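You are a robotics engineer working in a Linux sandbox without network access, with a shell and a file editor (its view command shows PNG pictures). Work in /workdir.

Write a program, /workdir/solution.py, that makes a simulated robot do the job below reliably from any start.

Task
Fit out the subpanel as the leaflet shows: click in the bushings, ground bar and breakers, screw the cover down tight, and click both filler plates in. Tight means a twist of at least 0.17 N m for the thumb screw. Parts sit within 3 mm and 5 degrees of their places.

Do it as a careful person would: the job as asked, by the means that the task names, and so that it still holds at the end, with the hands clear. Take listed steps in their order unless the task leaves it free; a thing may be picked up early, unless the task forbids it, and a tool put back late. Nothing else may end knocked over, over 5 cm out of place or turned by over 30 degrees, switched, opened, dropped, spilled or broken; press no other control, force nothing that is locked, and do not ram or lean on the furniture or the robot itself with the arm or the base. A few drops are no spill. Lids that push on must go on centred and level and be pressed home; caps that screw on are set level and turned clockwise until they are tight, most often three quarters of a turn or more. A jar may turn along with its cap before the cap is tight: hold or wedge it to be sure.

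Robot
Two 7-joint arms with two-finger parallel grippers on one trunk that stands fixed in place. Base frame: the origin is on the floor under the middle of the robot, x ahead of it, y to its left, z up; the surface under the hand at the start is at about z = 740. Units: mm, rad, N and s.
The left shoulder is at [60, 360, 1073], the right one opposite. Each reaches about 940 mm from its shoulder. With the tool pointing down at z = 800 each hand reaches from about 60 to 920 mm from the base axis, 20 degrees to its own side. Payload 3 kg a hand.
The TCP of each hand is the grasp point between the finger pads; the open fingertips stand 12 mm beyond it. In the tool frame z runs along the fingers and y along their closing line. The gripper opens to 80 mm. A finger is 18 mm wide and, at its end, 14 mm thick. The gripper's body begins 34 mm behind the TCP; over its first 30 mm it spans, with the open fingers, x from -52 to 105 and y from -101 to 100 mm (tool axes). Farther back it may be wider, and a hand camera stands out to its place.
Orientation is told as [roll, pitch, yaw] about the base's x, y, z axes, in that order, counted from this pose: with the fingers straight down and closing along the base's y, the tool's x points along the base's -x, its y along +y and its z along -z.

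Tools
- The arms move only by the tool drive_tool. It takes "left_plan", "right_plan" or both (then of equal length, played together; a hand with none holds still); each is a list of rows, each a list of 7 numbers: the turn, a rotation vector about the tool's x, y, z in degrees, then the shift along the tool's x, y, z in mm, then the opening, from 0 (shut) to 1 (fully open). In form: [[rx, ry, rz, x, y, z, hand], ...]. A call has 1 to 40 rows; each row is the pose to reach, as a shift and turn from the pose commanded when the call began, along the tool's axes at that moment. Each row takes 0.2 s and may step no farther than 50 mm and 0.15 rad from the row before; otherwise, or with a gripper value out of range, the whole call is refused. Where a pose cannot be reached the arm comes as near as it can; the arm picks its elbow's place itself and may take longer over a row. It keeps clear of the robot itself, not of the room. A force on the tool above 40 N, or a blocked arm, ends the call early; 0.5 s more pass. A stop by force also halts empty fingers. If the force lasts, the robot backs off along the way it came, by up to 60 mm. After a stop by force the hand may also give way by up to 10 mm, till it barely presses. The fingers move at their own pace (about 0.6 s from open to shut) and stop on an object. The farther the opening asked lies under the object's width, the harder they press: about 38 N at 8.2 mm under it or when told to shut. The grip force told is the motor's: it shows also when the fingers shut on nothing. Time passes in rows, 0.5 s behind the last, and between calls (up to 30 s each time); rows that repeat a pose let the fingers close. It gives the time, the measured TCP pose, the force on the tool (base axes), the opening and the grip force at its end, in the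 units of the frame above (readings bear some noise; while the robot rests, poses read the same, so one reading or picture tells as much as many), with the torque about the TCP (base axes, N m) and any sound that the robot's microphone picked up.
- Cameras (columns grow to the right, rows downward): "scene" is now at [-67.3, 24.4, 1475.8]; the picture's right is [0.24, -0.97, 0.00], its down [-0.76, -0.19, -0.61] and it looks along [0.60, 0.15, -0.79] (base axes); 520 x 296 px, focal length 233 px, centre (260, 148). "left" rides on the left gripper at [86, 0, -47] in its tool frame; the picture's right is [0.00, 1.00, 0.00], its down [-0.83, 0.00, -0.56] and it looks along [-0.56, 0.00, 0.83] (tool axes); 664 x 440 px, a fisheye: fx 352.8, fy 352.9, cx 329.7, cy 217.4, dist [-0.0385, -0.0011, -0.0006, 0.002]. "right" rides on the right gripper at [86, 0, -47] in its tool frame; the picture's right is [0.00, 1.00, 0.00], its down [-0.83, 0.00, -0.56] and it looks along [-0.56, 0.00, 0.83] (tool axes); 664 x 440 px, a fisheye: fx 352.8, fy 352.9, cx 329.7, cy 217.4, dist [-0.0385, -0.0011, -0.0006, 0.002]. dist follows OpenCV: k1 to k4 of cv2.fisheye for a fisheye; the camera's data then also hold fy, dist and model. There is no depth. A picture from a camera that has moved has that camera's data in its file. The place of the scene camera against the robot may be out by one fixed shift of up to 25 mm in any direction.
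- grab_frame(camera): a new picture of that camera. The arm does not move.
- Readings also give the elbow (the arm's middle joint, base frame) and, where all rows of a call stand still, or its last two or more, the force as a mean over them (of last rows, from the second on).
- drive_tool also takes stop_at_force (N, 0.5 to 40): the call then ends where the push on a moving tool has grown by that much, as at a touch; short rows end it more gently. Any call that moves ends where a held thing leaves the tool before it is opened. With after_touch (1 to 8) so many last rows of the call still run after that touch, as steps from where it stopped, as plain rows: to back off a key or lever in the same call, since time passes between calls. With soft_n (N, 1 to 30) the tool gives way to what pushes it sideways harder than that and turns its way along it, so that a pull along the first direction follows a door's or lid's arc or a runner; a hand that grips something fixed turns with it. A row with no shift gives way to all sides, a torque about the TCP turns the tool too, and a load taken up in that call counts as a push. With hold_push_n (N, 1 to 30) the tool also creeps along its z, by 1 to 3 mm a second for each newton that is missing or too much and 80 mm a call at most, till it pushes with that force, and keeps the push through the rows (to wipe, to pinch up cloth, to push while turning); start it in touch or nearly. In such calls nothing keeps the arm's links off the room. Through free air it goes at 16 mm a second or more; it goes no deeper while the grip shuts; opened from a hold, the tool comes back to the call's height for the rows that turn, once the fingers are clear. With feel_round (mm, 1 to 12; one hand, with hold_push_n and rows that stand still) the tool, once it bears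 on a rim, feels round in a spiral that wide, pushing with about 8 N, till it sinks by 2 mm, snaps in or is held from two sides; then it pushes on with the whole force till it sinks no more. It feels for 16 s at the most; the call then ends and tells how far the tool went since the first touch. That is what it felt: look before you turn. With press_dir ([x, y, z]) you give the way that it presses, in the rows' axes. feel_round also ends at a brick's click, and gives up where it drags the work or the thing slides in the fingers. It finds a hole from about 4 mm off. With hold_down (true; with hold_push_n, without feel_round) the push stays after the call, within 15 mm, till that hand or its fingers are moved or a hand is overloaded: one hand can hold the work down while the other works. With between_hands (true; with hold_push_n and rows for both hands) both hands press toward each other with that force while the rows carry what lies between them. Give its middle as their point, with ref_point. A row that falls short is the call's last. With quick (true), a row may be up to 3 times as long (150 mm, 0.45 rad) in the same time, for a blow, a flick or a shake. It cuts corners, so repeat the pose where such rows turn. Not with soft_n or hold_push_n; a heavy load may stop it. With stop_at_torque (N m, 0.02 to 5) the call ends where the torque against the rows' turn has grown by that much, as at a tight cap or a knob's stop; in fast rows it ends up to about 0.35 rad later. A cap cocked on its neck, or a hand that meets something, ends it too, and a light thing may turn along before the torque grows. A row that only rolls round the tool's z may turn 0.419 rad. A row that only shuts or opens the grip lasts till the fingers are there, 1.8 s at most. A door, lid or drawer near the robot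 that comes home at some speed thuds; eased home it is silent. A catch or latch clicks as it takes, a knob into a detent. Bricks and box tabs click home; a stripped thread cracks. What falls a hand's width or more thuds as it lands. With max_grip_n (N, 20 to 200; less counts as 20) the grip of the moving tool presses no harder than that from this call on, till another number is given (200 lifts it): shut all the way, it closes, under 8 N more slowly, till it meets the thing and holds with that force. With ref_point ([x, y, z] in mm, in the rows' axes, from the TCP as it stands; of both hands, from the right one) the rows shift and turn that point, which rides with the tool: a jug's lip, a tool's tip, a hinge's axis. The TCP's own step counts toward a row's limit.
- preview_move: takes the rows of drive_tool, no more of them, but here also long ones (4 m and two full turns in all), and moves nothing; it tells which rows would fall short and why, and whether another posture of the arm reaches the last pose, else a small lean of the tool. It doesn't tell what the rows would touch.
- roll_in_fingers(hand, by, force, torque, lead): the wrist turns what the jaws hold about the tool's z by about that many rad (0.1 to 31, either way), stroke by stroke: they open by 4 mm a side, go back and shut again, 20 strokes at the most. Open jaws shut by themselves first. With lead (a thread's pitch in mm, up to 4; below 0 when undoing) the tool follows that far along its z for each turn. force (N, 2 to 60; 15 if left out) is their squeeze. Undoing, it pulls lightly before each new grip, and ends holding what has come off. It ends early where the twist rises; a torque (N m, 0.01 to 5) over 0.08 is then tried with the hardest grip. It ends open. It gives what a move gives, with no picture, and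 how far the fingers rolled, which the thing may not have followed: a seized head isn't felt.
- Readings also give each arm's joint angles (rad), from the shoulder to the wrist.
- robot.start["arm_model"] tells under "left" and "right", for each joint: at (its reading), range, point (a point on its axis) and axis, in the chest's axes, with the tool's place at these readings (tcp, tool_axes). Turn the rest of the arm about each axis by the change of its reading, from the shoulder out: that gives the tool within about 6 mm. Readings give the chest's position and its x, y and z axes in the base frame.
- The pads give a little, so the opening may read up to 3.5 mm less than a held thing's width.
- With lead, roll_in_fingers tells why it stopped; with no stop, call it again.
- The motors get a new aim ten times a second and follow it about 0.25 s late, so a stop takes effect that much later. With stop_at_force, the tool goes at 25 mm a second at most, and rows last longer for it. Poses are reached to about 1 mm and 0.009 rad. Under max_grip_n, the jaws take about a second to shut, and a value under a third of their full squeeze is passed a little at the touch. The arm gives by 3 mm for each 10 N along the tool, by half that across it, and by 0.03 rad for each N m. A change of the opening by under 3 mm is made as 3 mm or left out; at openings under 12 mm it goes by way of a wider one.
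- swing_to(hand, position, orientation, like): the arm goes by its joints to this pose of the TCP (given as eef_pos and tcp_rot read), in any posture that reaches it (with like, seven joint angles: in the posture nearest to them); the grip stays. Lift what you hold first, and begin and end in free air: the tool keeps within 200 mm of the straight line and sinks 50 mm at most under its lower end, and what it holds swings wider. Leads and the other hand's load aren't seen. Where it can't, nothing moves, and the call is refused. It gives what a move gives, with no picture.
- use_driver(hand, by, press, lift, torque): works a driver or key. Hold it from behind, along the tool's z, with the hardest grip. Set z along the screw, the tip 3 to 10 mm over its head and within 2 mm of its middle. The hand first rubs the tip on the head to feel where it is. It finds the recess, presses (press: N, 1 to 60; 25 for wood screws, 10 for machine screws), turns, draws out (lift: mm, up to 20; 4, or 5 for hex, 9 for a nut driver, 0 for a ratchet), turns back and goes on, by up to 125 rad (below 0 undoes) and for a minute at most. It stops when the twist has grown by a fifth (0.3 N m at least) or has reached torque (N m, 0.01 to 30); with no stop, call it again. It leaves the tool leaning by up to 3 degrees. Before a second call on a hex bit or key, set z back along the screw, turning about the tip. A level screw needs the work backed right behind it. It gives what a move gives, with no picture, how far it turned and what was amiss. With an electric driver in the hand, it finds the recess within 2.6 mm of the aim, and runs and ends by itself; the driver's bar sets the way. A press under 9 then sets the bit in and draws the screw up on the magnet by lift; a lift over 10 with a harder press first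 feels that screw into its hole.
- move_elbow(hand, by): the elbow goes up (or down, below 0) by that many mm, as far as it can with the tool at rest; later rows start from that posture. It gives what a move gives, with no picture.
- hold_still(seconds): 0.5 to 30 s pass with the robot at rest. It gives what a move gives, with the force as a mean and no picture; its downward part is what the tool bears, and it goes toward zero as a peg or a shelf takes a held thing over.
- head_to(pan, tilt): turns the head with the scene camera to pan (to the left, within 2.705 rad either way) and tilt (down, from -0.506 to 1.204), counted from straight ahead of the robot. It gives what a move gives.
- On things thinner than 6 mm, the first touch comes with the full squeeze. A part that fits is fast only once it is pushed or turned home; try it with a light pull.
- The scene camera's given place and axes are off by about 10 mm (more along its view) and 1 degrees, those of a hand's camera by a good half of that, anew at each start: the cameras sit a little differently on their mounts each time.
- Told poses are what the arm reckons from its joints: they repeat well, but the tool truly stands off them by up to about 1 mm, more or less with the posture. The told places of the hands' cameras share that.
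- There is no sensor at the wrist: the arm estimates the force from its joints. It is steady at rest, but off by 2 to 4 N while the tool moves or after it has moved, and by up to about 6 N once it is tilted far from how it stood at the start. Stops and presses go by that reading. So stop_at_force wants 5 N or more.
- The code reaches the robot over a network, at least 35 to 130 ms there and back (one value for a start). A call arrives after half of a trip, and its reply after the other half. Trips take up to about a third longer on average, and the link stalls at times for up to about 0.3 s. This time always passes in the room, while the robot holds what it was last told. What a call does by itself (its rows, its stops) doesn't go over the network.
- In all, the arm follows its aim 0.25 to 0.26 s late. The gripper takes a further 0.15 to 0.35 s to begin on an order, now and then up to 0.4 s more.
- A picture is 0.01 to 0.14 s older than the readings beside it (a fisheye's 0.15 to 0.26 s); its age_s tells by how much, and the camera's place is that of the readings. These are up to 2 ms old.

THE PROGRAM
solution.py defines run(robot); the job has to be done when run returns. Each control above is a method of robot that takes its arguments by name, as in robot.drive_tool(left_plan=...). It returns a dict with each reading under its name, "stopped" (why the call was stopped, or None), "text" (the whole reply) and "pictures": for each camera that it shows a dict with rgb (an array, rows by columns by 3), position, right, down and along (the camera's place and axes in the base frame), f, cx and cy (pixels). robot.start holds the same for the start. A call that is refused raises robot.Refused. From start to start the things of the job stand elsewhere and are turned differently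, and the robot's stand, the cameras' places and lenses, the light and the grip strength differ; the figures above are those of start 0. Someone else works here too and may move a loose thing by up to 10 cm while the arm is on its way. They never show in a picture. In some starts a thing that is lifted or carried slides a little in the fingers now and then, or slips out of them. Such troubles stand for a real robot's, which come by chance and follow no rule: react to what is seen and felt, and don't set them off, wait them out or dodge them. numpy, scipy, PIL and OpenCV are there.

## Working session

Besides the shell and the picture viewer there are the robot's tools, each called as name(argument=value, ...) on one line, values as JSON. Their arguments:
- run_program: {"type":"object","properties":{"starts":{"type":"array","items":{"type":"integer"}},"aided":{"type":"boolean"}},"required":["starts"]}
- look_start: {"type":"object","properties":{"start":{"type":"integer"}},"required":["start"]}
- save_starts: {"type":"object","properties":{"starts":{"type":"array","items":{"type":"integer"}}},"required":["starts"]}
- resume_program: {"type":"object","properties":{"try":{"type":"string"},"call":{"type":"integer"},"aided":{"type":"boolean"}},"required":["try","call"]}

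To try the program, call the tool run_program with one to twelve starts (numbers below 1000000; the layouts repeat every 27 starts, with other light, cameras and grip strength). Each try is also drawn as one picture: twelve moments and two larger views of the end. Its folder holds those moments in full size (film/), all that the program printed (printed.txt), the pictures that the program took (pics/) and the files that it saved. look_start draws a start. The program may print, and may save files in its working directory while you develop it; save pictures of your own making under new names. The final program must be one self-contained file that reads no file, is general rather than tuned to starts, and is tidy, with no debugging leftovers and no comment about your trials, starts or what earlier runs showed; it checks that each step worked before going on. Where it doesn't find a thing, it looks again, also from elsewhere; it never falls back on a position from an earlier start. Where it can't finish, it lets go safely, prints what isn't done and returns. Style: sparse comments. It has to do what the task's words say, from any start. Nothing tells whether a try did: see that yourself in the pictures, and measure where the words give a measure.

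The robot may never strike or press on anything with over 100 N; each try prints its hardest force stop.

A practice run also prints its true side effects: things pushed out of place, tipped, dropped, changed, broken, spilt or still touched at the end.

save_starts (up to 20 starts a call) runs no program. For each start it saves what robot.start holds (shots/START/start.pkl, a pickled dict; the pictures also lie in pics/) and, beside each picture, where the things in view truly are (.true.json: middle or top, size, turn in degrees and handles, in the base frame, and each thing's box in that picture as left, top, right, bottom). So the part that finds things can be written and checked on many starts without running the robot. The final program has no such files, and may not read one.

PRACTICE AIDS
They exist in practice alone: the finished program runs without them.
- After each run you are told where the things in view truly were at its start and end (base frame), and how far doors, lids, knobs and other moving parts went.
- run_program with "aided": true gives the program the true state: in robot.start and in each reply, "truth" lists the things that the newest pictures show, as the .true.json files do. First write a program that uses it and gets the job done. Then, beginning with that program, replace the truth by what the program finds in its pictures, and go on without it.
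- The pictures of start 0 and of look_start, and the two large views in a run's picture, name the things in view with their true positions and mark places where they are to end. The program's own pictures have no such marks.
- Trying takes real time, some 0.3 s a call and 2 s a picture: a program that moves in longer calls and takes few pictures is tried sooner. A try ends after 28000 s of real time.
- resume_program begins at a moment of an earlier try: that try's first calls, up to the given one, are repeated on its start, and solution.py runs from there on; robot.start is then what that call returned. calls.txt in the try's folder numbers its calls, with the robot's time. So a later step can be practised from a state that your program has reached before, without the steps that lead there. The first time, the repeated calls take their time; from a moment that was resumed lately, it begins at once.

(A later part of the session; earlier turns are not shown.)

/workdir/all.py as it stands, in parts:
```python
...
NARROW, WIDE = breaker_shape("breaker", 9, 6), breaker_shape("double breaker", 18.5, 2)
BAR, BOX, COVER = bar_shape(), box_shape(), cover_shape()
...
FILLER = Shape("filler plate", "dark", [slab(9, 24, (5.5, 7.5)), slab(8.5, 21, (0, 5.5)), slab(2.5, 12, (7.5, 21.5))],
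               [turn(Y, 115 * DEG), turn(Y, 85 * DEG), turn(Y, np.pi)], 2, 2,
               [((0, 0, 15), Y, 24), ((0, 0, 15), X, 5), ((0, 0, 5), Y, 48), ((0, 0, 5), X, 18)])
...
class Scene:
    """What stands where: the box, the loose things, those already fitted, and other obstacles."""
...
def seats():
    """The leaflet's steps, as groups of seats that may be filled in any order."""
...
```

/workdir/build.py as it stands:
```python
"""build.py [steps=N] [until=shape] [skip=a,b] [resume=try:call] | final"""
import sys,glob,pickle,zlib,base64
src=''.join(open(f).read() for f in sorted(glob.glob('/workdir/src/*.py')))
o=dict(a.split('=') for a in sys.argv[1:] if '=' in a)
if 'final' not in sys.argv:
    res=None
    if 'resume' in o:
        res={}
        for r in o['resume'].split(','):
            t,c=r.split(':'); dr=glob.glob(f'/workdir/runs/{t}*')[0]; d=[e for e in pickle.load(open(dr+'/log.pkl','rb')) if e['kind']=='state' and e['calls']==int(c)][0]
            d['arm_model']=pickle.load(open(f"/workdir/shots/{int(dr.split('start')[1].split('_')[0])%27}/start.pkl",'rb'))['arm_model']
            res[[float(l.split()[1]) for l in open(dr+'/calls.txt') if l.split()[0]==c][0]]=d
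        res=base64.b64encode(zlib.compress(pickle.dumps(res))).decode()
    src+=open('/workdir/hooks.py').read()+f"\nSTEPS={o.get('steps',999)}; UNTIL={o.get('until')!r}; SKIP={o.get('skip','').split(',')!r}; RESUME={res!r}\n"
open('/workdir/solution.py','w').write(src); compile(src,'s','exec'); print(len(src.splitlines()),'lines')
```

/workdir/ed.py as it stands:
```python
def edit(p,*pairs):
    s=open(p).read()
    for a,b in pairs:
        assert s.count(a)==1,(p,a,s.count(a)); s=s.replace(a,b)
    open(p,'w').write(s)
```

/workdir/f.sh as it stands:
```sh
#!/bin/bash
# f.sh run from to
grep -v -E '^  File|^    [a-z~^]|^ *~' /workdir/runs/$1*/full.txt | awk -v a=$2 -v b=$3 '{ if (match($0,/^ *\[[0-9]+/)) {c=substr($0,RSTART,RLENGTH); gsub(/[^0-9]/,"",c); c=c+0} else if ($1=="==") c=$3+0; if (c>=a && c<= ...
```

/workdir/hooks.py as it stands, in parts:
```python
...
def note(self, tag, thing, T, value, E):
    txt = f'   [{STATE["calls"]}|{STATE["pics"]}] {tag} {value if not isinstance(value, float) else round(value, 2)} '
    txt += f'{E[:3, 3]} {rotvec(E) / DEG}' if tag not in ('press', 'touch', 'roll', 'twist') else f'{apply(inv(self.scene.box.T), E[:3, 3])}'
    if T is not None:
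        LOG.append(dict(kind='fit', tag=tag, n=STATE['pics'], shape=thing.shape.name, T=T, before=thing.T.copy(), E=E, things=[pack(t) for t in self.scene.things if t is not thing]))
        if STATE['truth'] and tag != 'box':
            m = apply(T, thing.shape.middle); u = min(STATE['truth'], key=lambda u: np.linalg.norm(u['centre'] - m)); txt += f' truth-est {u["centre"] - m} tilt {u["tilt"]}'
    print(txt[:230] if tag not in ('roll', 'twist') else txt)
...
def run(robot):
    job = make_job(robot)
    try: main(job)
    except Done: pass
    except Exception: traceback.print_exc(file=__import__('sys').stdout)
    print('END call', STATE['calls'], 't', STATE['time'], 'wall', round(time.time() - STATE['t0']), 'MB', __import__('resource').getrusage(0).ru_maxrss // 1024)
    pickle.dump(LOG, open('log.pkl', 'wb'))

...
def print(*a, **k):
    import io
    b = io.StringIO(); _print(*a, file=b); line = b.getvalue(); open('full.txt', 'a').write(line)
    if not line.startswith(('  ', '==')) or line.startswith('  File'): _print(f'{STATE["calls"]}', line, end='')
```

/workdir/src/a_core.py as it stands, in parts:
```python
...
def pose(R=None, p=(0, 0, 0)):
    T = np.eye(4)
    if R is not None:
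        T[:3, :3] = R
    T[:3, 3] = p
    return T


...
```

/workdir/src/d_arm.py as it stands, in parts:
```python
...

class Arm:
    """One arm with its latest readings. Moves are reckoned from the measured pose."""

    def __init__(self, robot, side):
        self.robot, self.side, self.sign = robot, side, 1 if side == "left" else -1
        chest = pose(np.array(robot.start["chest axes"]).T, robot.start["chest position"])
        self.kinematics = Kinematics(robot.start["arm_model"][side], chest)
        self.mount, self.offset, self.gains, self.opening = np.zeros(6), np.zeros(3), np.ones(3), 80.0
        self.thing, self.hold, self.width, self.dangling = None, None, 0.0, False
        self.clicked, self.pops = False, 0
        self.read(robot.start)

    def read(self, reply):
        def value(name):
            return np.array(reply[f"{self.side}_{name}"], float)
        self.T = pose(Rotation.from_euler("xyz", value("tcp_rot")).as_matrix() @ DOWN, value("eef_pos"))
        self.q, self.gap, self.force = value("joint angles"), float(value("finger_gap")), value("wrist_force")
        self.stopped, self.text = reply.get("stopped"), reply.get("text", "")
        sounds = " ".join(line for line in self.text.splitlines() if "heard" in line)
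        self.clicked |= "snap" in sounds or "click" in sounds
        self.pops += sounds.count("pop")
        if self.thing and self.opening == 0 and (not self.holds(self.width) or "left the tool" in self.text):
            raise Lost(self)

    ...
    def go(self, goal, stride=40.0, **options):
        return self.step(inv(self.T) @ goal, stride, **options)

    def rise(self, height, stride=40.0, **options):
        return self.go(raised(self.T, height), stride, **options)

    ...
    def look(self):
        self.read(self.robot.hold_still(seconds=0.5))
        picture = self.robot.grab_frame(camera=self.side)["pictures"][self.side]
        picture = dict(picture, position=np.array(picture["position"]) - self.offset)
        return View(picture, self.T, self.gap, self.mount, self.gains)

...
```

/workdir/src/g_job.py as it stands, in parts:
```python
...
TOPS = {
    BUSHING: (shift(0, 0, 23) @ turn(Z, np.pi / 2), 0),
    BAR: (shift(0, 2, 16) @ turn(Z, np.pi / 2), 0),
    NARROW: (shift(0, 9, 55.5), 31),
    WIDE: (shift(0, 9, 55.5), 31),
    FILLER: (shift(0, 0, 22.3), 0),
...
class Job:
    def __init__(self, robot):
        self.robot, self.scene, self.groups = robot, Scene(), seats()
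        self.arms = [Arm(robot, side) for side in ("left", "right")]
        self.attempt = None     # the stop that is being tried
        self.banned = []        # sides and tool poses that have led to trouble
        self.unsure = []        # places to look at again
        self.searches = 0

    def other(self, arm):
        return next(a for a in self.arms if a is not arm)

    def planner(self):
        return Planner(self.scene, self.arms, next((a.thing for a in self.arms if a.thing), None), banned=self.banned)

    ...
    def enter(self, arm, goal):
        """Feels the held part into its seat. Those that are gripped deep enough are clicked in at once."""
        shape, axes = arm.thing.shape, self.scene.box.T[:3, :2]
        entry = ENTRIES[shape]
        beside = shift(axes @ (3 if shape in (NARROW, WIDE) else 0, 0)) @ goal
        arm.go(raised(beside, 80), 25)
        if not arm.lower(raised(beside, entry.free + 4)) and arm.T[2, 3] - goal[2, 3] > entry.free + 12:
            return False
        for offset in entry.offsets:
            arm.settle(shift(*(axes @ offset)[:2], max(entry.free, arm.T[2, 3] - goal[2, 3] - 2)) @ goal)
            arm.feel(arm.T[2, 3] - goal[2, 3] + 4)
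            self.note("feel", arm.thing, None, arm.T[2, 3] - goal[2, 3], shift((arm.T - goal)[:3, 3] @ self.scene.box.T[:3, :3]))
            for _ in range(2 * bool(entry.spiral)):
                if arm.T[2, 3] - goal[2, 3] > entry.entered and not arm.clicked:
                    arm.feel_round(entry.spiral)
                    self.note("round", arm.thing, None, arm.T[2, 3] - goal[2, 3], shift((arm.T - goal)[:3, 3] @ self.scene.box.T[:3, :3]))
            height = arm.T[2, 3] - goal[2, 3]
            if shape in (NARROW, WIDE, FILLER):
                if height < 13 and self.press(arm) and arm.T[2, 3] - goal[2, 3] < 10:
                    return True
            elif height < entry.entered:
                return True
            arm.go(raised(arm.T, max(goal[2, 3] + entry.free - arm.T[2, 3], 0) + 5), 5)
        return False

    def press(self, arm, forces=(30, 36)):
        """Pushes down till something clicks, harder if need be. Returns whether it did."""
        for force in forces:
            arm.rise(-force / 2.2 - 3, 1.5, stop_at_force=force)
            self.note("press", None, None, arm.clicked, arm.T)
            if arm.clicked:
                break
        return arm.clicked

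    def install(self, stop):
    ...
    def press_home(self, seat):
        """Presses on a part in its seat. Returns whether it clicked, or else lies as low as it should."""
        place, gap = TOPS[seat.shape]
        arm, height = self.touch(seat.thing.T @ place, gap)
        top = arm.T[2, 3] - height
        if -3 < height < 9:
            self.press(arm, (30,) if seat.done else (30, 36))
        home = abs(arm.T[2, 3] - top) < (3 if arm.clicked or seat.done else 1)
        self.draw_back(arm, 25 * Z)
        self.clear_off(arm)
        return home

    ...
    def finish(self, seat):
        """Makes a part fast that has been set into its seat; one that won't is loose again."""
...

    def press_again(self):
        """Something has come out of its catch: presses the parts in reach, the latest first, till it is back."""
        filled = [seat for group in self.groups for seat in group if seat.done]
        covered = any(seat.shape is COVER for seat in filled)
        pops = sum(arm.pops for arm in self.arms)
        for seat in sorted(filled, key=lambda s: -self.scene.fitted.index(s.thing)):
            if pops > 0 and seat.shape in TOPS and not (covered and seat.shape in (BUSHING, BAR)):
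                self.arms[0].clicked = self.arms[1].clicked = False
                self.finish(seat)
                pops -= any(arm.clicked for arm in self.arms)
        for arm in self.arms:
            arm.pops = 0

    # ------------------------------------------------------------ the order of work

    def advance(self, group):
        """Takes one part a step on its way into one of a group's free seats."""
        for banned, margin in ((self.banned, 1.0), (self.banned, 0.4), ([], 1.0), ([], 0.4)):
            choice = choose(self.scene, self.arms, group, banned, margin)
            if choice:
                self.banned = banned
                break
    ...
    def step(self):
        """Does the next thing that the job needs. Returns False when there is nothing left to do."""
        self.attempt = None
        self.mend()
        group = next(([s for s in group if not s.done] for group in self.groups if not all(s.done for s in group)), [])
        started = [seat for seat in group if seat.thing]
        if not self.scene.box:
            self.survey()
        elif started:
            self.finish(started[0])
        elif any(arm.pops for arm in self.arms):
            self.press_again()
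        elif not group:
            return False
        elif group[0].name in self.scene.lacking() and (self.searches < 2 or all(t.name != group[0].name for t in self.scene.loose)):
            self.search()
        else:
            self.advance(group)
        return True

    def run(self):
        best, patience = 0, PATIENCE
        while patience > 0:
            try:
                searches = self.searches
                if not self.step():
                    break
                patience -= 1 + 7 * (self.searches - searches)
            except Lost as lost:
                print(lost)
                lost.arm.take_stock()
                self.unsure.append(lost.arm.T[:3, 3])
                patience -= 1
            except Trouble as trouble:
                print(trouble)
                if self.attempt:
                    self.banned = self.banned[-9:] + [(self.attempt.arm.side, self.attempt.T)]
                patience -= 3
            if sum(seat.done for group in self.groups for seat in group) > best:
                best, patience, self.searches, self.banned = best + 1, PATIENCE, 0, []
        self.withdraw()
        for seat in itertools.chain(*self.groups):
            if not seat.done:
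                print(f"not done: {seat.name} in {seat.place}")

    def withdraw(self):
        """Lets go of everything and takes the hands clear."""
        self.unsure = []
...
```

```bash
cd /workdir; for r in runs/03[12]_start* runs/029_start*; do echo $r S=$(grep heard $r/full.txt | grep -o snap | wc -l) P=$(grep heard $r/full.txt | grep -o pop | wc -l) $(tail -1 $r/full.txt | cut -c1-40); done; cat exps/pop2.py; ./f.sh 031_start103 1180 1320 130
```

```text
runs/031_start101 S=16 P=1 END call 1151 t 2727.9 wall 2222
runs/031_start102 S=16 P=1 END call 1181 t 2634.1 wall 2123
runs/031_start103 S=17 P=4 END call 1313 t 2938.2 wall 2386
runs/031_start104 S=13 P=0 == call 1588 t=2713 wall=2247 cover
runs/031_start105 S=13 P=0 == call 791 t=1429 wall=1331 thumb screw
runs/031_start106 S=5 P=0 END call 1007 t 1613.3 wall 1663
runs/031_start107 S=15 P=0 END call 1395 t 3167.3 wall 2596
runs/031_start108 S=3 P=0 == call 191 t=330 wall=423 bushing
runs/032_start109 S=15 P=0 END call 1099 t 2582.1 wall 2077 MB 654
runs/032_start110 S=4 P=0 == call 232 t=430 wall=523 ground bar
runs/032_start111 S=15 P=0 END call 1020 t 2383.1 wall 1926 MB 516
runs/032_start112 S=15 P=0 END call 1322 t 2943.3 wall 2291 MB 637
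runs/032_start113 S=15 P=0 END call 999 t 2372.5 wall 1917 MB 506
runs/032_start114 S=15 P=0 END call 1071 t 2558.9 wall 2071 MB 645
runs/032_start115 S=16 P=1 END call 1355 t 2993.8 wall 2350 MB 558
runs/032_start116 S=15 P=0 END call 1061 t 2478.0 wall 2001 MB 640
runs/029_start100 S=12 P=1 END call 2074 t 3586.6 wall 2880
runs/029_start83 S=13 P=0 END call 3398 t 6128.7 wall 4695
runs/029_start90 S=15 P=1 END call 2337 t 4459.1 wall 3327
runs/029_start93 S=5 P=0 END call 3859 t 6142.6 wall 5038

SOUNDS = []
_read = Arm.read
def read(self, reply):
    for l in reply.get('text', '').splitlines():
        if 'heard:' in l: SOUNDS.extend(w.strip() for w in l.split('heard:')[1].split(','))
    _read(self, reply)
Arm.read = read
def main(job):
    job.groups = job.groups[:4] + [g for g in job.groups if g[0].shape is COVER]
    try: job.run()
    except Done: pass
    seats_ = [g[0] for g in job.groups[:4]]; R = job.scene.box.T[:3, :3]; rnd = np.random.default_rng(1)
    def take():
        s = ''.join(w[0] for w in SOUNDS); SOUNDS.clear(); STATE['bal'] = STATE.get('bal', 0) + s.count('p') - s.count('s'); return s or '-'
    SOUNDS.clear()
    def grip(seat):
        stop = job.planner().above(np.array([seat.thing.T @ from_above(41.7, 0, flip=f) for f in (0, 1)])); arm = stop.arm
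        for a in job.arms: job.clear_off(a)
        job.approach(stop); arm.opening = 51; arm.go(raised(stop.T, 50), 25); arm.settle(raised(stop.T, 20)); arm.lower(stop.T); arm.set_fingers(0)
        return arm
    def release(arm): arm.set_fingers(51); arm.rise(40, 6)
    note = Job.note; H = []
    def noting(self, tag, thing, T, value, E):
        if tag == 'touch': H.append(round(float(value), 1))
        note(self, tag, thing, T, value, E)
    Job.note = noting
    def press(seat): job.press_home(seat); return f'{H[-1]}{take()}'
    tests = 0
    for k in range(12):
        arm = grip(seats_[3]); g = take(); T0 = arm.T.copy()
        arm.go(raised(T0, 9), 1); up = take(); arm.settle(raised(T0, 2.5)); a = np.pi + rnd.uniform(-1.3, 1.3); d = R @ (np.cos(a), np.sin(a), 0)
        arm.go(shift(d * rnd.uniform(4, 8)) @ arm.T, 0.5); side = take()
        if k % 2: job.press(arm, (30,))
        pr = take(); release(arm); rel = take(); y = press(seats_[3])
        print('  EXP', k, 'grip', g, 'up', up, 'side', round(a / DEG), side, 'press', pr, 'release', rel, 'yellow', y, 'balance', STATE['bal'])
        if STATE['bal'] > 0:
            print('  EXP    pressing', [press(s) for s in seats_[2::-1]], 'balance', STATE['bal'])
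        if STATE['bal'] > 0:
            for s in seats_[::-1]:
                arm = grip(s); g = take(); T0 = arm.T.copy(); arm.go(raised(T0, 12), 1); up = take(); z = arm.T[2, 3] - T0[2, 3]
                arm.settle(raised(T0, 3)); arm.clicked = False; job.press(arm); pr = take(); release(arm)
                print('  EXP    test', s.place, 'grip', g, 'pull', up, round(z, 1), 'press', pr, 'release', take(), 'LOOSE' if 'p' not in g + up and z > 3 else '')
            STATE['bal'] = 0; tests += 1
            if tests > 2: break
   [1184|82] touch 0.3 [66.2  9.5 93.8]
   [1185|82] press False [66.9 10.5 93.5]
   [1193|82] touch 0.1 [47.5  9.6 93.6]
      [1194] drive_tool heard: pop 
   [1194|82] press False [47.9 11.2 93.4]
   [1202|82] touch 0.1 [28.6  9.1 93.6]
   [1203|82] press False [28.5 10.  93.5]
   [1211|82] touch 0.2 [ 9.   8.5 93.7]
   [1212|82] press False [ 9.3  9.7 93.8]
   [1220|82] touch 0.1 [-9.6  9.2 93.6]
   [1221|82] press False [-9.7  9.8 93.6]
   [1229|82] touch 0.2 [-29.7   9.8  93.7]
   [1230|82] press False [-29.   10.9  93.6]
   [1239|82] touch 0.5 [-57.6   9.6  94. ]
   [1240|82] press False [-57.4  10.4  93.9]
   [1249|82] touch 0.3 [-94.6   9.4  93.8]
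   [1250|82] press False [-94.3  10.1  93.6]
== call 1253 t=2818 wall=2264 filler plate
  pick filler plate left [778. 136. 762.] tilt 14 w 5 
   [1260|83] pick 0.77 [-0.3  1.3  0. ] [ 0.   0.  -0.3]
  put_down  left [375.  40. 763.] tilt 14 w 5 
   [1271|83] down -0.3 [ 0.2 -0.4  0.4] [-0.2 -0.  -0. ]
== call 1274 t=2858 wall=2294 filler plate
  pick filler plate right [370.  38. 760.] tilt 0 w 24 
   [1281|84] pick 0.8 [0.2 0.5 0. ] [-0.  -0.  -0.6]
  install  right [590. -27. 826.] tilt 0 w 24 slot 12
   [1295|84] feel 5.7 [ 0.1 -0.4  5.7] [0. 0. 0.]
      [1296] drive_tool stopped in row 2 (right hand): it sank and bears again, or is held from two sides 
   [1296|84] round 1.0 [-1.5 -1.5  1. ] [0. 0. 0.]
   [1297|84] press False [105.1  -1.2  86.9]
   [1298|84] press False [105.   -1.1  86.8]
   [1304|84] feel 5.5 [0.7 0.4 5.5] [0. 0. 0.]
      [1305] drive_tool stopped in row 2 (right hand): it sank and bears again, or is held from two sides 
   [1305|84] round 0.6 [-1.4 -1.4  0.6] [0. 0. 0.]
      [1306] drive_tool heard: snap 
   [1306|84] press True [105.1  -0.9  85.5]
END call 1313 t 2938.2 wall 2386
```

```bash
cd /workdir; python - <<'E'
from ed import edit
edit('src/d_arm.py',
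('''class Arm:
    """One arm with its latest readings. Moves are reckoned from the measured pose."""

    def __init__(self, robot, side):
        self.robot, self.side, self.sign = robot, side, 1 if side == "left" else -1
''','''class Ear:
    """Keeps count of the catches that hold: each snaps as it takes and pops as it lets go."""

    def __init__(self):
        self.clicked, self.caught, self.last_pop = False, 0, None

    def listen(self, reply, place):
        sounds = " ".join(line for line in reply.get("text", "").splitlines() if "heard" in line)
        self.clicked |= "snap" in sounds
        self.caught += sounds.count("snap") - sounds.count("pop")
        if "pop" in sounds:
            self.last_pop = place


class Arm:
    """One arm with its latest readings. Moves are reckoned from the measured pose."""

    def __init__(self, robot, side, ear):
        self.robot, self.side, self.sign, self.ear = robot, side, 1 if side == "left" else -1, ear
'''),
('''        self.clicked, self.pops = False, 0
''',''),
('''        sounds = " ".join(line for line in self.text.splitlines() if "heard" in line)
        self.clicked |= "snap" in sounds or "click" in sounds
        self.pops += sounds.count("pop")
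''','''        self.ear.listen(reply, self.T[:3, 3])
'''),
('''        picture = self.robot.grab_frame(camera=self.side)["pictures"][self.side]
''','''        reply = self.robot.grab_frame(camera=self.side)
        self.ear.listen(reply, self.T[:3, 3])
        picture = reply["pictures"][self.side]
'''))
s=open('src/g_job.py').read()
s=s.replace('arm.clicked','self.ear.clicked')
a=s.index('    def press_again(self):'); b=s.index('    # ------------------------------------------------------------ the order of work')
s=s[:a]+'''    def unlatched(self):
        """How many of the parts that click in are not held by their catches just now."""
        return sum(seat.shape in TOPS for seat in self.filled()) - self.ear.caught - self.given_up

    def press_again(self):
        """Presses the parts in reach, beginning where a catch has let go, till every catch holds again."""
        covered = any(seat.shape is COVER for seat in self.filled())
        in_reach = [seat for seat in self.filled() if seat.shape in (NARROW, WIDE, FILLER) or seat.shape in TOPS and not covered]
        waiting, heard = [], self.ear.last_pop
        for _ in range(3 * len(in_reach) + 6):
            if self.unlatched() <= 0:
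                return
            if not waiting or heard is not self.ear.last_pop:
                heard = self.ear.last_pop
                place = self.scene.fitted[-1].middle if heard is None else heard
                waiting = sorted(in_reach, key=lambda seat: np.linalg.norm((seat.thing.middle - place)[:2]))
            self.finish(waiting.pop(0))
        self.given_up += max(self.unlatched(), 0)

'''+s[b:]
open('src/g_job.py','w').write(s)
edit('src/g_job.py',
('''        self.robot, self.scene, self.groups = robot, Scene(), seats()
        self.arms = [Arm(robot, side) for side in ("left", "right")]
''','''        self.robot, self.scene, self.groups, self.ear = robot, Scene(), seats(), Ear()
        self.arms = [Arm(robot, side, self.ear) for side in ("left", "right")]
'''),
('''        self.searches = 0

    def other(self, arm):''','''        self.searches = 0
        self.given_up = 0       # catches that would not take again

    def filled(self):
        return [seat for group in self.groups for seat in group if seat.done]

    def other(self, arm):'''),
('''        elif any(arm.pops for arm in self.arms):''','''        elif self.unlatched() > 0:'''),
('''            if sum(seat.done for group in self.groups for seat in group) > best:''','''            if len(self.filled()) > best:'''),
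('''                print(f"not done: {seat.name} in {seat.place}")
''','''                print(f"not done: {seat.name} in {seat.place}")
        if self.unlatched() + self.given_up > 0:
            print("not done: a part has come out of its catch and did not click back in")
'''),
('''    def press(self, arm, forces=(30, 36)):
        """Pushes down till something clicks, harder if need be. Returns whether it did."""
        for force in forces:
            arm.rise(-force / 2.2 - 3, 1.5, stop_at_force=force)
            self.note("press", None, None, self.ear.clicked, arm.T)
            if self.ear.clicked:
                break
        return self.ear.clicked
''','''    def press(self, arm):
        """Pushes down, harder and harder, till something clicks. Returns whether it did."""
        for force in (12, 20, 28, 36):
            arm.rise(-force / 2.2 - 3, 1.5, stop_at_force=force)
            self.note("press", None, None, (force, self.ear.clicked), arm.T)
            if self.ear.clicked:
                break
        return self.ear.clicked
'''),
('''            self.press(arm, (30,) if seat.done else (30, 36))''','''            self.press(arm)'''))
edit('hooks.py',
("""round(time.time() - STATE['t0']), 'MB',""","""round(time.time() - STATE['t0']), 'caught', job.ear.caught, 'MB',"""))
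E
grep -n "clicked" src/g_job.py; cat src/a_core.py | sed -n 1,30p; cat /tmp/m.py
```

```text
285:        """Feels the held part into its seat. Those that are gripped deep enough are clicked in at once."""
297:                if arm.T[2, 3] - goal[2, 3] > entry.entered and not self.ear.clicked:
313:            self.note("press", None, None, (force, self.ear.clicked), arm.T)
314:            if self.ear.clicked:
316:        return self.ear.clicked
321:        self.ear.clicked = False
328:        seat.tries, seat.thing, seat.done = 0, thing, self.ear.clicked and seat.shape in (NARROW, WIDE, FILLER, BUSHING)
346:        self.ear.clicked = False
353:        """Presses on a part in its seat. Returns whether it clicked, or else lies as low as it should."""
359:        home = abs(arm.T[2, 3] - top) < (3 if self.ear.clicked or seat.done else 1)
"""Fits out a subpanel: bushings, ground bar, breakers, cover, thumb screws and filler plates."""
import collections
import copy
import dataclasses
import functools
import itertools

import cv2
import numpy as np
from scipy import ndimage
from scipy.optimize import least_squares
from scipy.spatial import ConvexHull, KDTree
from scipy.spatial.transform import Rotation

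X, Y, Z = np.eye(3)
DOWN = np.diag([-1.0, 1.0, -1.0])
DEG = np.pi / 180
TABLE_Z = 740.0


class Trouble(Exception):
    """A step went wrong in a way that a new look and a new plan may mend."""


# ---------------------------------------------------------------- poses

def unit(v):
    v = np.asarray(v, float)
    return v / (np.linalg.norm(v, axis=-1, keepdims=True) + 1e-12)

exec(open('/tmp/t.py').read())
import tracemalloc,resource
print('base',resource.getrusage(0).ru_maxrss//1024)
tracemalloc.start(); PEAK={}; STACK=[]
def watch(owner,name):
    f=owner[name] if isinstance(owner,dict) else getattr(owner,name)
    def g(*a,**k):
        c,p=tracemalloc.get_traced_memory()
        if STACK: STACK[-1][1]=max(STACK[-1][1],p)
        tracemalloc.reset_peak(); STACK.append([c,0])
        r=f(*a,**k)
        c0,own=STACK.pop(); own=max(own,tracemalloc.get_traced_memory()[1]); PEAK[name]=max(PEAK.get(name,0),(own-c0)>>20); tracemalloc.reset_peak()
        return r
    if isinstance(owner,dict): owner[name]=g
    else: setattr(owner,name,g)
for n in 'crowding arm_room reach picks to_table to_hand handy_places strokes push best_stroke takes grips'.split(): watch(Planner,n)
for n in 'detect candidates votes match_table stray_poses grasps templates'.split(): watch(globals(),n)
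watch(Scene,'find_large'); watch(Scene,'find_parts')
A=views(27); print('views',tracemalloc.get_traced_memory()[0]>>20)
sc=Scene(); sc.find_large(A); sc.find_parts(A); del A; print(PEAK,tracemalloc.get_traced_memory()[0]>>20)
simulate(27); print(PEAK,tracemalloc.get_traced_memory()[0]>>20,resource.getrusage(0).ru_maxrss//1024)
```

```bash
cd /workdir; python build.py
```

```text
2604 lines
```

run_program(starts=[103,117,118,119,120,121])

```text
start 103: the program ran to its end; ended at 2798 s after 1245 calls; force stops 2, the hardest at 52 N; side effects: none; picture: runs/035_start103/film.png
truly, at the start (base frame, mm): panel cover middle [611.0, 397.0, 759.0], turned -171.0 degrees; cable bushing middle [791.0, -120.0, 751.0], turned -19.0 degrees; cable bushing middle [739.0, -82.0, 751.0], turned -5.0 degrees; cable bushing middle [876.0, -405.0, 751.0], turned 22.0 degrees; cable bushing middle [529.0, -380.0, 751.0], turned 78.0 degrees; ground bar middle [753.0, 9.0, 745.0], turned 75.0 degrees; fifty amp breaker middle [727.0, -330.0, 759.0], turned -168.0 degrees; thirty amp breaker middle [393.0, -14.0, 759.0], turned 95.0 degrees; twenty amp breaker middle [644.0, -180.0, 749.0], turned 101.0 degrees; ground fault breaker middle [631.0, -282.0, 749.0], turned -78.0 degrees; fifteen amp breaker middle [443.0, -365.0, 749.0], turned -32.0 degrees; twenty amp breaker middle [359.0, -223.0, 749.0], turned 126.0 degrees; ground fault breaker middle [686.0, -441.0, 749.0], turned 126.0 degrees; fifteen amp breaker middle [891.0, -250.0, 749.0], turned 9.0 degrees; thumb screw middle [780.0, -405.0, 755.0], turned -67.0 degrees; thumb screw middle [490.0, -210.0, 755.0], turned -9.0 degrees
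truly, at the end (base frame, mm): panel cover middle [590.0, 79.0, 820.0], turned -90.0 degrees; fifty amp breaker middle [590.0, 175.0, 799.0], turned -90.0 degrees; thirty amp breaker middle [590.0, 137.0, 799.0], turned -90.0 degrees; twenty amp breaker middle [590.0, 52.0, 799.0], turned -90.0 degrees; ground fault breaker middle [590.0, 90.0, 799.0], turned -90.0 degrees; fifteen amp breaker middle [590.0, 70.0, 799.0], turned -90.0 degrees; twenty amp breaker middle [590.0, 108.0, 799.0], turned -90.0 degrees; ground fault breaker middle [590.0, 33.0, 799.0], turned -90.0 degrees; fifteen amp breaker middle [590.0, 14.0, 799.0], turned -90.0 degrees; thumb screw middle [507.0, -63.0, 813.0], turned 12.0 degrees; thumb screw middle [507.0, 223.0, 813.0], turned 9.0 degrees; thumb screw middle [673.0, 223.0, 813.0], turned 144.0 degrees; thumb screw middle [673.0, -63.0, 813.0], turned 96.0 degrees; filler plate middle [590.0, -25.0, 816.0], turned -90.0 degrees; filler plate middle [590.0, -6.0, 816.0], turned 90.0 degrees
200 the right hand did not get hold of the bushing
1106 the thumb screw is not where it was
1242 END call 1242 t 2797.7 wall 2395 caught 15 MB 686

start 117: the program ran to its end; ended at 4148 s after 1922 calls; force stops 9, the hardest at 42 N; side effects: none; picture: runs/035_start117/film.png
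truly, at the start (base frame, mm): panel cover middle [484.0, 366.0, 759.0], turned -22.0 degrees; cable bushing middle [741.0, -135.0, 751.0], turned -91.0 degrees; cable bushing middle [800.0, -201.0, 751.0], turned -107.0 degrees; cable bushing middle [471.0, -421.0, 751.0], turned 128.0 degrees; cable bushing middle [709.0, -454.0, 751.0], turned -42.0 degrees; ground bar middle [559.0, 172.0, 745.0], turned 171.0 degrees; fifty amp breaker middle [474.0, -539.0, 759.0], turned 178.0 degrees; thirty amp breaker middle [418.0, -115.0, 759.0], turned -39.0 degrees; twenty amp breaker middle [633.0, -505.0, 749.0], turned -75.0 degrees; ground fault breaker middle [733.0, -333.0, 749.0], turned -100.0 degrees; fifteen amp breaker middle [562.0, -278.0, 749.0], turned 9.0 degrees; twenty amp breaker middle [458.0, -333.0, 749.0], turned -11.0 degrees; ground fault breaker middle [424.0, -226.0, 749.0], turned -102.0 degrees; fifteen amp breaker middle [586.0, -404.0, 749.0], turned -24.0 degrees; thumb screw middle [817.0, -49.0, 755.0], turned -69.0 degrees; thumb screw middle [716.0, -204.0, 755.0], turned 128.0 degrees
truly, at the end (base frame, mm): panel cover middle [591.0, -19.0, 820.0], turned -90.0 degrees; fifty amp breaker middle [590.0, 75.0, 799.0], turned -90.0 degrees; thirty amp breaker middle [590.0, 37.0, 799.0], turned -90.0 degrees; twenty amp breaker middle [590.0, 8.0, 799.0], turned -90.0 degrees; ground fault breaker middle [590.0, -10.0, 799.0], turned -90.0 degrees; fifteen amp breaker middle [590.0, -86.0, 799.0], turned -90.0 degrees; twenty amp breaker middle [590.0, -49.0, 799.0], turned -89.0 degrees; ground fault breaker middle [590.0, -68.0, 799.0], turned -90.0 degrees; fifteen amp breaker middle [590.0, -29.0, 799.0], turned -90.0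 degrees; thumb screw middle [673.0, -163.0, 813.0], turned -158.0 degrees; thumb screw middle [507.0, -163.0, 813.0], turned -88.0 degrees; thumb screw middle [507.0, 123.0, 813.0], turned -25.0 degrees; thumb screw middle [673.0, 123.0, 813.0], turned -72.0 degrees; filler plate middle [591.0, -124.0, 816.0], turned 90.0 degrees; filler plate middle [591.0, -105.0, 816.0], turned 90.0 degrees
170 the bushing slipped out of the right hand
224 the bushing slipped out of the right hand
289 the right hand did not get hold of the bushing
504 the orange double breaker slipped out of the left hand
641 the red breaker slipped out of the left hand
942 the blue breaker slipped out of the left hand
975 the blue breaker slipped out of the right hand
1115 the thumb screw slipped out of the right hand
1200 the thumb screw does not go into corner 2
1922 not done: a part has come out of its catch and did not click back in
1922 END call 1922 t 4147.8 wall 3615 caught 14 MB 686

start 118: the program ran to its end; ended at 2422 s after 1039 calls; force stops 0; side effects: none; picture: runs/035_start118/film.png
truly, at the start (base frame, mm): panel cover middle [582.0, 415.0, 759.0], turned 104.0 degrees; cable bushing middle [854.0, -310.0, 751.0], turned 148.0 degrees; cable bushing middle [861.0, -369.0, 751.0], turned -151.0 degrees; cable bushing middle [685.0, -368.0, 751.0], turned 2.0 degrees; ground bar middle [779.0, 279.0, 745.0], turned 88.0 degrees; fifty amp breaker middle [521.0, -202.0, 759.0], turned -155.0 degrees; thirty amp breaker middle [335.0, -229.0, 759.0], turned 68.0 degrees; twenty amp breaker middle [714.0, -490.0, 749.0], turned -126.0 degrees; ground fault breaker middle [444.0, -513.0, 749.0], turned -168.0 degrees; fifteen amp breaker middle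 [358.0, -376.0, 749.0], turned 102.0 degrees; twenty amp breaker middle [733.0, 19.0, 749.0], turned 32.0 degrees; ground fault breaker middle [334.0, -105.0, 749.0], turned -13.0 degrees; fifteen amp breaker middle [646.0, -255.0, 749.0], turned -154.0 degrees; thumb screw middle [689.0, -170.0, 755.0], turned -108.0 degrees; thumb screw middle [743.0, -209.0, 755.0], turned 76.0 degrees; thumb screw middle [499.0, -403.0, 755.0], turned 85.0 degrees
truly, at the end (base frame, mm): panel cover middle [590.0, 30.0, 820.0], turned -90.0 degrees; fifty amp breaker middle [590.0, 125.0, 799.0], turned -90.0 degrees; thirty amp breaker middle [590.0, 87.0, 799.0], turned -90.0 degrees; twenty amp breaker middle [590.0, 59.0, 799.0], turned -90.0 degrees; ground fault breaker middle [590.0, -17.0, 799.0], turned -90.0 degrees; fifteen amp breaker middle [590.0, 20.0, 799.0], turned -90.0 degrees; twenty amp breaker middle [590.0, 1.0, 799.0], turned -90.0 degrees; ground fault breaker middle [590.0, 39.0, 799.0], turned -90.0 degrees; fifteen amp breaker middle [590.0, -36.0, 799.0], turned -90.0 degrees; thumb screw middle [673.0, -113.0, 813.0], turned 84.0 degrees; thumb screw middle [673.0, 173.0, 813.0], turned -15.0 degrees; thumb screw middle [507.0, 173.0, 813.0], turned -151.0 degrees; thumb screw middle [507.0, -113.0, 813.0], turned 95.0 degrees; filler plate middle [589.0, -74.0, 816.0], turned 90.0 degrees; filler plate middle [589.0, -55.0, 816.0], turned -90.0 degrees
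1038 END call 1038 t 2422.4 wall 2087 caught 15 MB 527

start 119: the program ran to its end; ended at 3428 s after 1618 calls; force stops 8, the hardest at 42 N; side effects: none; picture: runs/035_start119/film.png
truly, at the start (base frame, mm): panel cover middle [527.0, 491.0, 759.0], turned -180.0 degrees; cable bushing middle [757.0, -66.0, 751.0], turned 131.0 degrees; cable bushing middle [646.0, -84.0, 751.0], turned 69.0 degrees; cable bushing middle [592.0, -94.0, 751.0], turned -34.0 degrees; cable bushing middle [506.0, -393.0, 751.0], turned 84.0 degrees; ground bar middle [770.0, 210.0, 745.0], turned 55.0 degrees; fifty amp breaker middle [751.0, -218.0, 773.0], turned -119.0 degrees; thirty amp breaker middle [430.0, -2.0, 759.0], turned 63.0 degrees; twenty amp breaker middle [379.0, -144.0, 749.0], turned -136.0 degrees; ground fault breaker middle [615.0, -374.0, 749.0], turned -153.0 degrees; fifteen amp breaker middle [628.0, -231.0, 749.0], turned -136.0 degrees; twenty amp breaker middle [753.0, 15.0, 749.0], turned -86.0 degrees; ground fault breaker middle [507.0, -245.0, 749.0], turned 137.0 degrees; fifteen amp breaker middle [779.0, -383.0, 749.0], turned 122.0 degrees; thumb screw middle [925.0, -160.0, 755.0], turned -50.0 degrees; thumb screw middle [807.0, 100.0, 755.0], turned 67.0 degrees
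truly, at the end (base frame, mm): panel cover middle [591.0, 131.0, 820.0], turned -90.0 degrees; fifty amp breaker middle [590.0, 225.0, 799.0], turned -90.0 degrees; thirty amp breaker middle [590.0, 187.0, 799.0], turned -90.0 degrees; twenty amp breaker middle [590.0, 158.0, 799.0], turned -90.0 degrees; ground fault breaker middle [590.0, 82.0, 799.0], turned -90.0 degrees; fifteen amp breaker middle [590.0, 64.0, 799.0], turned -90.0 degrees; twenty amp breaker middle [590.0, 102.0, 799.0], turned -90.0 degrees; ground fault breaker middle [590.0, 140.0, 799.0], turned -90.0 degrees; fifteen amp breaker middle [590.0, 120.0, 799.0], turned -90.0 degrees; thumb screw middle [507.0, -13.0, 813.0], turned -87.0 degrees; thumb screw middle [673.0, 273.0, 813.0], turned -37.0 degrees; thumb screw middle [507.0, 273.0, 813.0], turned -147.0 degrees; thumb screw middle [673.0, -13.0, 813.0], turned 120.0 degrees; filler plate middle [591.0, 45.0, 816.0], turned -90.0 degrees; filler plate middle [591.0, 26.0, 816.0], turned -90.0 degrees
1618 not done: a part has come out of its catch and did not click back in
1618 END call 1618 t 3427.9 wall 2954 caught 14 MB 666

start 120: the program ran to its end; ended at 1985 s after 892 calls; force stops 0; side effects: none; picture: runs/035_start120/film.png
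truly, at the start (base frame, mm): panel cover middle [761.0, 423.0, 759.0], turned -176.0 degrees; cable bushing middle [521.0, -270.0, 751.0], turned -57.0 degrees; cable bushing middle [813.0, -90.0, 751.0], turned 102.0 degrees; cable bushing middle [525.0, -188.0, 751.0], turned -161.0 degrees; cable bushing middle [682.0, -263.0, 751.0], turned 161.0 degrees; ground bar middle [716.0, 8.0, 745.0], turned 109.0 degrees; fifty amp breaker middle [681.0, -342.0, 759.0], turned -89.0 degrees; thirty amp breaker middle [423.0, -61.0, 759.0], turned -3.0 degrees; twenty amp breaker middle [646.0, -480.0, 749.0], turned -36.0 degrees; ground fault breaker middle [909.0, -189.0, 749.0], turned 90.0 degrees; fifteen amp breaker middle [539.0, -426.0, 749.0], turned 104.0 degrees; twenty amp breaker middle [768.0, -493.0, 749.0], turned -22.0 degrees; ground fault breaker middle [419.0, -343.0, 749.0], turned -173.0 degrees; fifteen amp breaker middle [718.0, -137.0, 749.0], turned -145.0 degrees; thumb screw middle [449.0, -199.0, 755.0], turned 172.0 degrees; thumb screw middle [878.0, -255.0, 755.0], turned -30.0 degrees
truly, at the end (base frame, mm): panel cover middle [761.0, 423.0, 759.0], turned -176.0 degrees; cable bushing middle [661.0, -60.0, 756.0], turned 111.0 degrees; cable bushing middle [661.0, 60.0, 756.0], turned -57.0 degrees; cable bushing middle [661.0, 0.0, 756.0], turned 113.0 degrees; ground bar middle [515.0, 30.0, 759.0], turned 90.0 degrees; fifty amp breaker middle [590.0, 125.0, 799.0], turned -90.0 degrees; thirty amp breaker middle [590.0, 87.0, 799.0], turned -90.0 degrees; twenty amp breaker middle [590.0, 1.0, 799.0], turned -90.0 degrees; ground fault breaker middle [951.0, -211.0, 749.0], turned 89.0 degrees; fifteen amp breaker middle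 [590.0, 20.0, 799.0], turned -90.0 degrees; twenty amp breaker middle [590.0, 59.0, 799.0], turned -90.0 degrees; ground fault breaker middle [590.0, 39.0, 799.0], turned -90.0 degrees; fifteen amp breaker middle [371.0, 40.0, 749.0], turned -177.0 degrees; thumb screw middle [449.0, -199.0, 755.0], turned 172.0 degrees; thumb screw middle [878.0, -255.0, 755.0], turned -30.0 degrees; thumb screw middle [610.0, -206.0, 755.0], turned 159.0 degrees
710 no hand can get at a yellow breaker
725 no hand can get at a yellow breaker
740 no hand can get at a yellow breaker
755 no hand can get at a yellow breaker
770 no hand can get at a yellow breaker
785 no hand can get at a yellow breaker
800 no hand can get at a yellow breaker
815 no hand can get at a yellow breaker
830 no hand can get at a yellow breaker
845 no hand can get at a yellow breaker
860 no hand can get at a yellow breaker
875 no hand can get at a yellow breaker
890 no hand can get at a yellow breaker
892 not done: yellow breaker in slot 9
892 not done: blue breaker in slot 10
892 not done: cover in the box
892 not done: thumb screw in corner 1
892 not done: thumb screw in corner 2
892 not done: thumb screw in corner 3
892 not done: thumb screw in corner 4
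892 not done: filler plate in slot 11
892 not done: filler plate in slot 12
892 END call 892 t 1985.3 wall 2328 caught 11 MB 691

start 121: the program ran to its end; ended at 2677 s after 1154 calls; force stops 0; side effects: none; picture: runs/035_start121/film.png
truly, at the start (base frame, mm): panel cover middle [626.0, 580.0, 759.0], turned 179.0 degrees; cable bushing middle [520.0, -90.0, 751.0], turned 26.0 degrees; cable bushing middle [551.0, -16.0, 751.0], turned 76.0 degrees; cable bushing middle [483.0, -320.0, 751.0], turned -29.0 degrees; cable bushing middle [692.0, -32.0, 751.0], turned -45.0 degrees; ground bar middle [720.0, 360.0, 745.0], turned 97.0 degrees; fifty amp breaker middle [325.0, -90.0, 759.0], turned -177.0 degrees; thirty amp breaker middle [426.0, 47.0, 759.0], turned 108.0 degrees; twenty amp breaker middle [592.0, -312.0, 749.0], turned -89.0 degrees; ground fault breaker middle [743.0, 126.0, 773.0], turned -4.0 degrees; fifteen amp breaker middle [709.0, -182.0, 749.0], turned 109.0 degrees; twenty amp breaker middle [558.0, -207.0, 749.0], turned 86.0 degrees; ground fault breaker middle [778.0, -298.0, 749.0], turned -34.0 degrees; fifteen amp breaker middle [687.0, -303.0, 749.0], turned 17.0 degrees; thumb screw middle [789.0, -217.0, 755.0], turned 106.0 degrees; thumb screw middle [756.0, -67.0, 755.0], turned -89.0 degrees
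truly, at the end (base frame, mm): panel cover middle [591.0, 179.0, 820.0], turned -90.0 degrees; fifty amp breaker middle [590.0, 275.0, 799.0], turned -90.0 degrees; thirty amp breaker middle [590.0, 237.0, 799.0], turned -90.0 degrees; twenty amp breaker middle [590.0, 209.0, 799.0], turned -90.0 degrees; ground fault breaker middle [590.0, 190.0, 799.0], turned -90.0 degrees; fifteen amp breaker middle [590.0, 114.0, 799.0], turned -90.0 degrees; twenty amp breaker middle [590.0, 151.0, 799.0], turned -90.0 degrees; ground fault breaker middle [590.0, 132.0, 799.0], turned -90.0 degrees; fifteen amp breaker middle [590.0, 171.0, 799.0], turned -90.0 degrees; thumb screw middle [507.0, 37.0, 813.0], turned -127.0 degrees; thumb screw middle [673.0, 37.0, 813.0], turned 66.0 degrees; thumb screw middle [507.0, 323.0, 813.0], turned -65.0 degrees; thumb screw middle [673.0, 323.0, 813.0], turned 125.0 degrees; filler plate middle [591.0, 75.0, 816.0], turned 90.0 degrees; filler plate middle [591.0, 94.0, 816.0], turned 90.0 degrees
206 the left hand did not get hold of the bushing
607 the left hand met something on its way to the red breaker
638 the left hand met something on its way to the red breaker
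759 the left hand met something on its way to the blue breaker
1154 END call 1154 t 2676.7 wall 2266 caught 15 MB 609
```

```bash
cd /workdir; for s in 117 119; do echo "--- $s"; grep -n -E "heard: .*pop" runs/035_start$s/full.txt; done; grep -h "press (" runs/035_start*/full.txt | grep True | sed 's/.*press (\([0-9]*\),.*/\1/' | sort | uniq -c; for s in 103 117 118 119 120 121; do echo $s $(grep "press (" runs/035_start$s/full.txt | grep True | sed 's/.*press (\([0-9]*\),.*/\1/' | tr '\n' ' '); done
```

```text
--- 117
335:      [1407] drive_tool heard: snap, pop 
337:      [1409] drive_tool heard: pop 
397:      [1545] drive_tool heard: pop 
450:      [1669] drive_tool heard: pop 
--- 119
269:      [1135] drive_tool heard: snap, pop 
271:      [1137] drive_tool heard: pop 
282:      [1160] drive_tool heard: pop 
430:      [1509] drive_tool heard: pop 
     31 12
     37 20
     24 28
      1 36
103 20 28 20 20 12 28 28 28 20 12 20 12 20 20 12 20 20 20
117 12 28 12 20 12 20 28 28 20 28 12 12 28 20 36 28 28
118 28 12 28 28 12 20 20 12 12 20 20 12 20 12 20
119 12 20 20 20 28 28 20 20 28 12 28 28 12 20 20 12
120 12 12 28 12 20 28 12 20 28 28
121 12 12 20 20 12 20 28 12 12 12 12 20 20 20 20 20 12
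```

```bash
cd /workdir; ./f.sh 035_start117 1385 1480 110; echo ......; ./f.sh 035_start117 1530 1560 110; echo ....; ./f.sh 035_start117 1650 1700 110;  echo; echo 119;  ./f.sh 035_start119 1115 1200 110; ./f.sh 035_start119 1470 1530 110
```

```text
   [1391|134] pick 0.82 [-0.2  0.4  0. ] [-0.   0.  -0.3]
  install  left [ 591. -108.  826.] tilt 0 w 24 slot 11
   [1405|134] feel 0.9 [0.4 0.2 0.9] [0. 0. 0.]
   [1406|134] press (12, False) [88.5  0.3 86.5]
      [1407] drive_tool heard: snap, pop 
   [1407|134] press (20, True) [88.1  0.2 85.5]
      [1409] drive_tool heard: pop 
      [1410] drive_tool heard: snap 
   [1417|134] touch -0.4 [85.2 -0.1 99.4]
   [1418|134] press (12, False) [85.  -0.2 99.4]
   [1419|134] press (20, False) [84.8 -0.2 99.4]
   [1420|134] press (28, False) [84.5 -0.3 99.5]
   [1421|134] press (36, False) [84.2  1.  99.4]
   [1429|134] touch -0.2 [66.7  9.6 93.3]
   [1430|134] press (12, False) [66.5  9.9 93.2]
   [1431|134] press (20, False) [66.5 10.  93.2]
   [1432|134] press (28, False) [67.   9.9 93. ]
   [1433|134] press (36, False) [66.9 11.5 93.1]
   [1441|134] touch -0.1 [47.6  9.  93.4]
   [1442|134] press (12, False) [47.5  9.3 93.3]
   [1443|134] press (20, False) [47.3  9.3 93.3]
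   [1444|134] press (28, False) [47.6  9.2 93.5]
   [1445|134] press (36, False) [47.2 10.1 93.2]
   [1453|134] touch -0.2 [27.7  9.3 93.3]
   [1454|134] press (12, False) [27.9  9.3 93.2]
   [1455|134] press (20, False) [27.7  9.6 93.2]
   [1456|134] press (28, False) [27.6 10.  93.2]
   [1457|134] press (36, False) [27.7 11.4 93. ]
   [1465|134] touch -0.1 [ 9.8  9.  93.4]
   [1466|134] press (12, False) [ 9.8  9.4 93.4]
   [1467|134] press (20, False) [ 9.8  9.6 93.4]
   [1468|134] press (28, False) [ 9.4 10.1 93.4]
      [1469] drive_tool stopped in row 13 (left hand): the force on the tool passed its limit at 40 N (the rea
   [1469|134] press (36, False) [ 8.9 11.9 93.1]
   [1477|134] touch -0.2 [-9.6  9.3 93.3]
   [1478|134] press (12, False) [-9.6  9.5 93.3]
   [1479|134] press (20, False) [-9.5  9.3 93.2]
   [1480|134] press (28, False) [-9.6  9.7 93.3]
......
   [1530|134] press (20, False) [85.  -0.5 99.2]
   [1531|134] press (28, False) [84.7 -0.7 99.2]
   [1532|134] press (36, False) [84.8  1.  99.3]
   [1540|134] touch -0.3 [66.3  9.4 93.2]
   [1541|134] press (12, False) [66.1  9.8 93.2]
   [1542|134] press (20, False) [66.4  9.9 93.2]
   [1543|134] press (28, False) [66.3 10.3 93.2]
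      [1544] drive_tool heard: snap 
   [1544|134] press (36, True) [66.3 11.6 93.3]
      [1545] drive_tool heard: pop 
   [1552|134] touch -0.4 [67.   9.9 93.1]
   [1553|134] press (12, False) [66.8 10.2 93. ]
   [1554|134] press (20, False) [66.7 10.4 93.3]
   [1555|134] press (28, False) [66.2 10.2 93.3]
   [1556|134] press (36, False) [66.3 10.2 93.2]
....
   [1652|134] touch -0.2 [-95.    9.5  93.3]
   [1653|134] press (12, False) [-95.3   9.5  93.3]
   [1654|134] press (20, False) [-95.2   9.1  93.3]
   [1655|134] press (28, False) [-95.5   9.4  93.2]
      [1656] drive_tool stopped in row 13 (left hand): the force on the tool passed its limit at 42 N (the rea
   [1656|134] press (36, False) [-95.7  11.7  93. ]
   [1665|134] touch -0.3 [66.4  8.9 93.2]
   [1666|134] press (12, False) [66.3  9.5 93.3]
   [1667|134] press (20, False) [66.5  9.7 93.3]
      [1668] drive_tool heard: snap 
   [1668|134] press (28, True) [66.3  9.9 93.2]
      [1669] drive_tool heard: pop 
   [1676|134] touch -0.2 [66.8  9.5 93.3]
   [1677|134] press (12, False) [66.8  9.6 93.3]
   [1678|134] press (20, False) [66.9  9.6 93.3]
   [1679|134] press (28, False) [66.7  9.6 93.3]
      [1680] drive_tool stopped in row 13 (left hand): the force on the tool passed its limit at 40 N (the rea
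   [1680|134] press (36, False) [66.6 11.3 92.9]
   [1688|134] touch -0.1 [47.3  9.5 93.4]
   [1689|134] press (12, False) [47.1  9.7 93.4]
   [1690|134] press (20, False) [47.   9.8 93.4]
   [1691|134] press (28, False) [47.  10.1 93.4]
   [1692|134] press (36, False) [47.  11.7 93.3]

119
   [1120|96] pick 0.8 [ 0.9 -0.6  0. ] [-0.   0.   0.3]
  install  right [590.  43. 826.] tilt 0 w 24 slot 11
   [1134|96] feel 0.9 [-0.3  0.7  0.9] [0. 0. 0.]
      [1135] drive_tool heard: snap, pop 
   [1135|96] press (12, True) [86.7  0.6 85.6]
      [1137] drive_tool heard: pop 
      [1138] drive_tool heard: snap 
   [1145|96] touch -0.6 [86.  -0.1 99.2]
   [1146|96] press (12, False) [86.  -0.2 99.2]
   [1147|96] press (20, False) [86.1 -0.2 99.2]
   [1148|96] press (28, False) [86.1 -0.3 99.2]
   [1149|96] press (36, False) [86.2  1.  99.3]
   [1157|96] touch -0.2 [66.1  9.  93.3]
   [1158|96] press (12, False) [65.9  9.2 93.3]
      [1159] drive_tool heard: snap 
   [1159|96] press (20, True) [66.5  9.1 93.3]
      [1160] drive_tool heard: pop 
   [1167|96] touch -0.3 [66.9  8.7 93.2]
   [1168|96] press (12, False) [67.1  9.1 93.2]
   [1169|96] press (20, False) [67.2  9.3 93.3]
   [1170|96] press (28, False) [67.1  9.7 93.3]
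   [1171|96] press (36, False) [67.3  9.9 93.2]
   [1179|96] touch -0.2 [47.4  9.1 93.3]
   [1180|96] press (12, False) [47.6  9.2 93.2]
   [1181|96] press (20, False) [47.6  9.  93.2]
   [1182|96] press (28, False) [47.7  9.5 93.1]
   [1183|96] press (36, False) [47.9 11.1 93.2]
   [1192|96] touch -0.6 [85.5  0.6 99.2]
   [1193|96] press (12, False) [85.6  0.5 99.2]
   [1194|96] press (20, False) [85.7  0.4 99.2]
   [1195|96] press (28, False) [85.8  0.4 99.2]
   [1196|96] press (36, False) [86.2  1.5 99.2]
   [1470|96] press (28, False) [-28.1  10.2  93.3]
   [1471|96] press (36, False) [-28.   11.4  93.4]
   [1480|96] touch -0.1 [-56.6   9.   93.4]
   [1481|96] press (12, False) [-56.4   9.2  93.4]
   [1482|96] press (20, False) [-56.7   9.7  93.5]
      [1483] drive_tool stopped in row 9 (right hand): the force on the tool passed its limit at 41 N (the rea
   [1483|96] press (28, False) [-56.9  11.6  93.2]
   [1484|96] press (36, False) [-57.1  12.   93.1]
   [1493|96] touch -0.2 [-95.    9.5  93.3]
   [1494|96] press (12, False) [-94.8   9.6  93.2]
   [1495|96] press (20, False) [-95.4   9.6  93.1]
      [1496] drive_tool stopped in row 11 (right hand): the force on the tool passed its limit at 42 N (the re
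   [1496|96] press (28, False) [-94.6  11.1  93.1]
   [1497|96] press (36, False) [-94.7  11.6  92.8]
   [1506|96] touch -0.2 [66.4  9.4 93.3]
   [1507|96] press (12, False) [66.3  9.7 93.3]
      [1508] drive_tool heard: snap 
   [1508|96] press (20, True) [66.4  9.7 93.3]
      [1509] drive_tool heard: pop 
   [1516|96] touch -0.3 [66.4  9.4 93.2]
   [1517|96] press (12, False) [66.4  9.5 93.2]
   [1518|96] press (20, False) [66.4  9.8 93.2]
   [1519|96] press (28, False) [66.5  9.7 93.2]
   [1520|96] press (36, False) [66.6 10.9 93.1]
   [1528|96] touch -0.6 [85.5 -0.3 99.2]
   [1529|96] press (12, False) [85.2 -0.4 99.2]
   [1530|96] press (20, False) [85.  -0.6 99.3]
```

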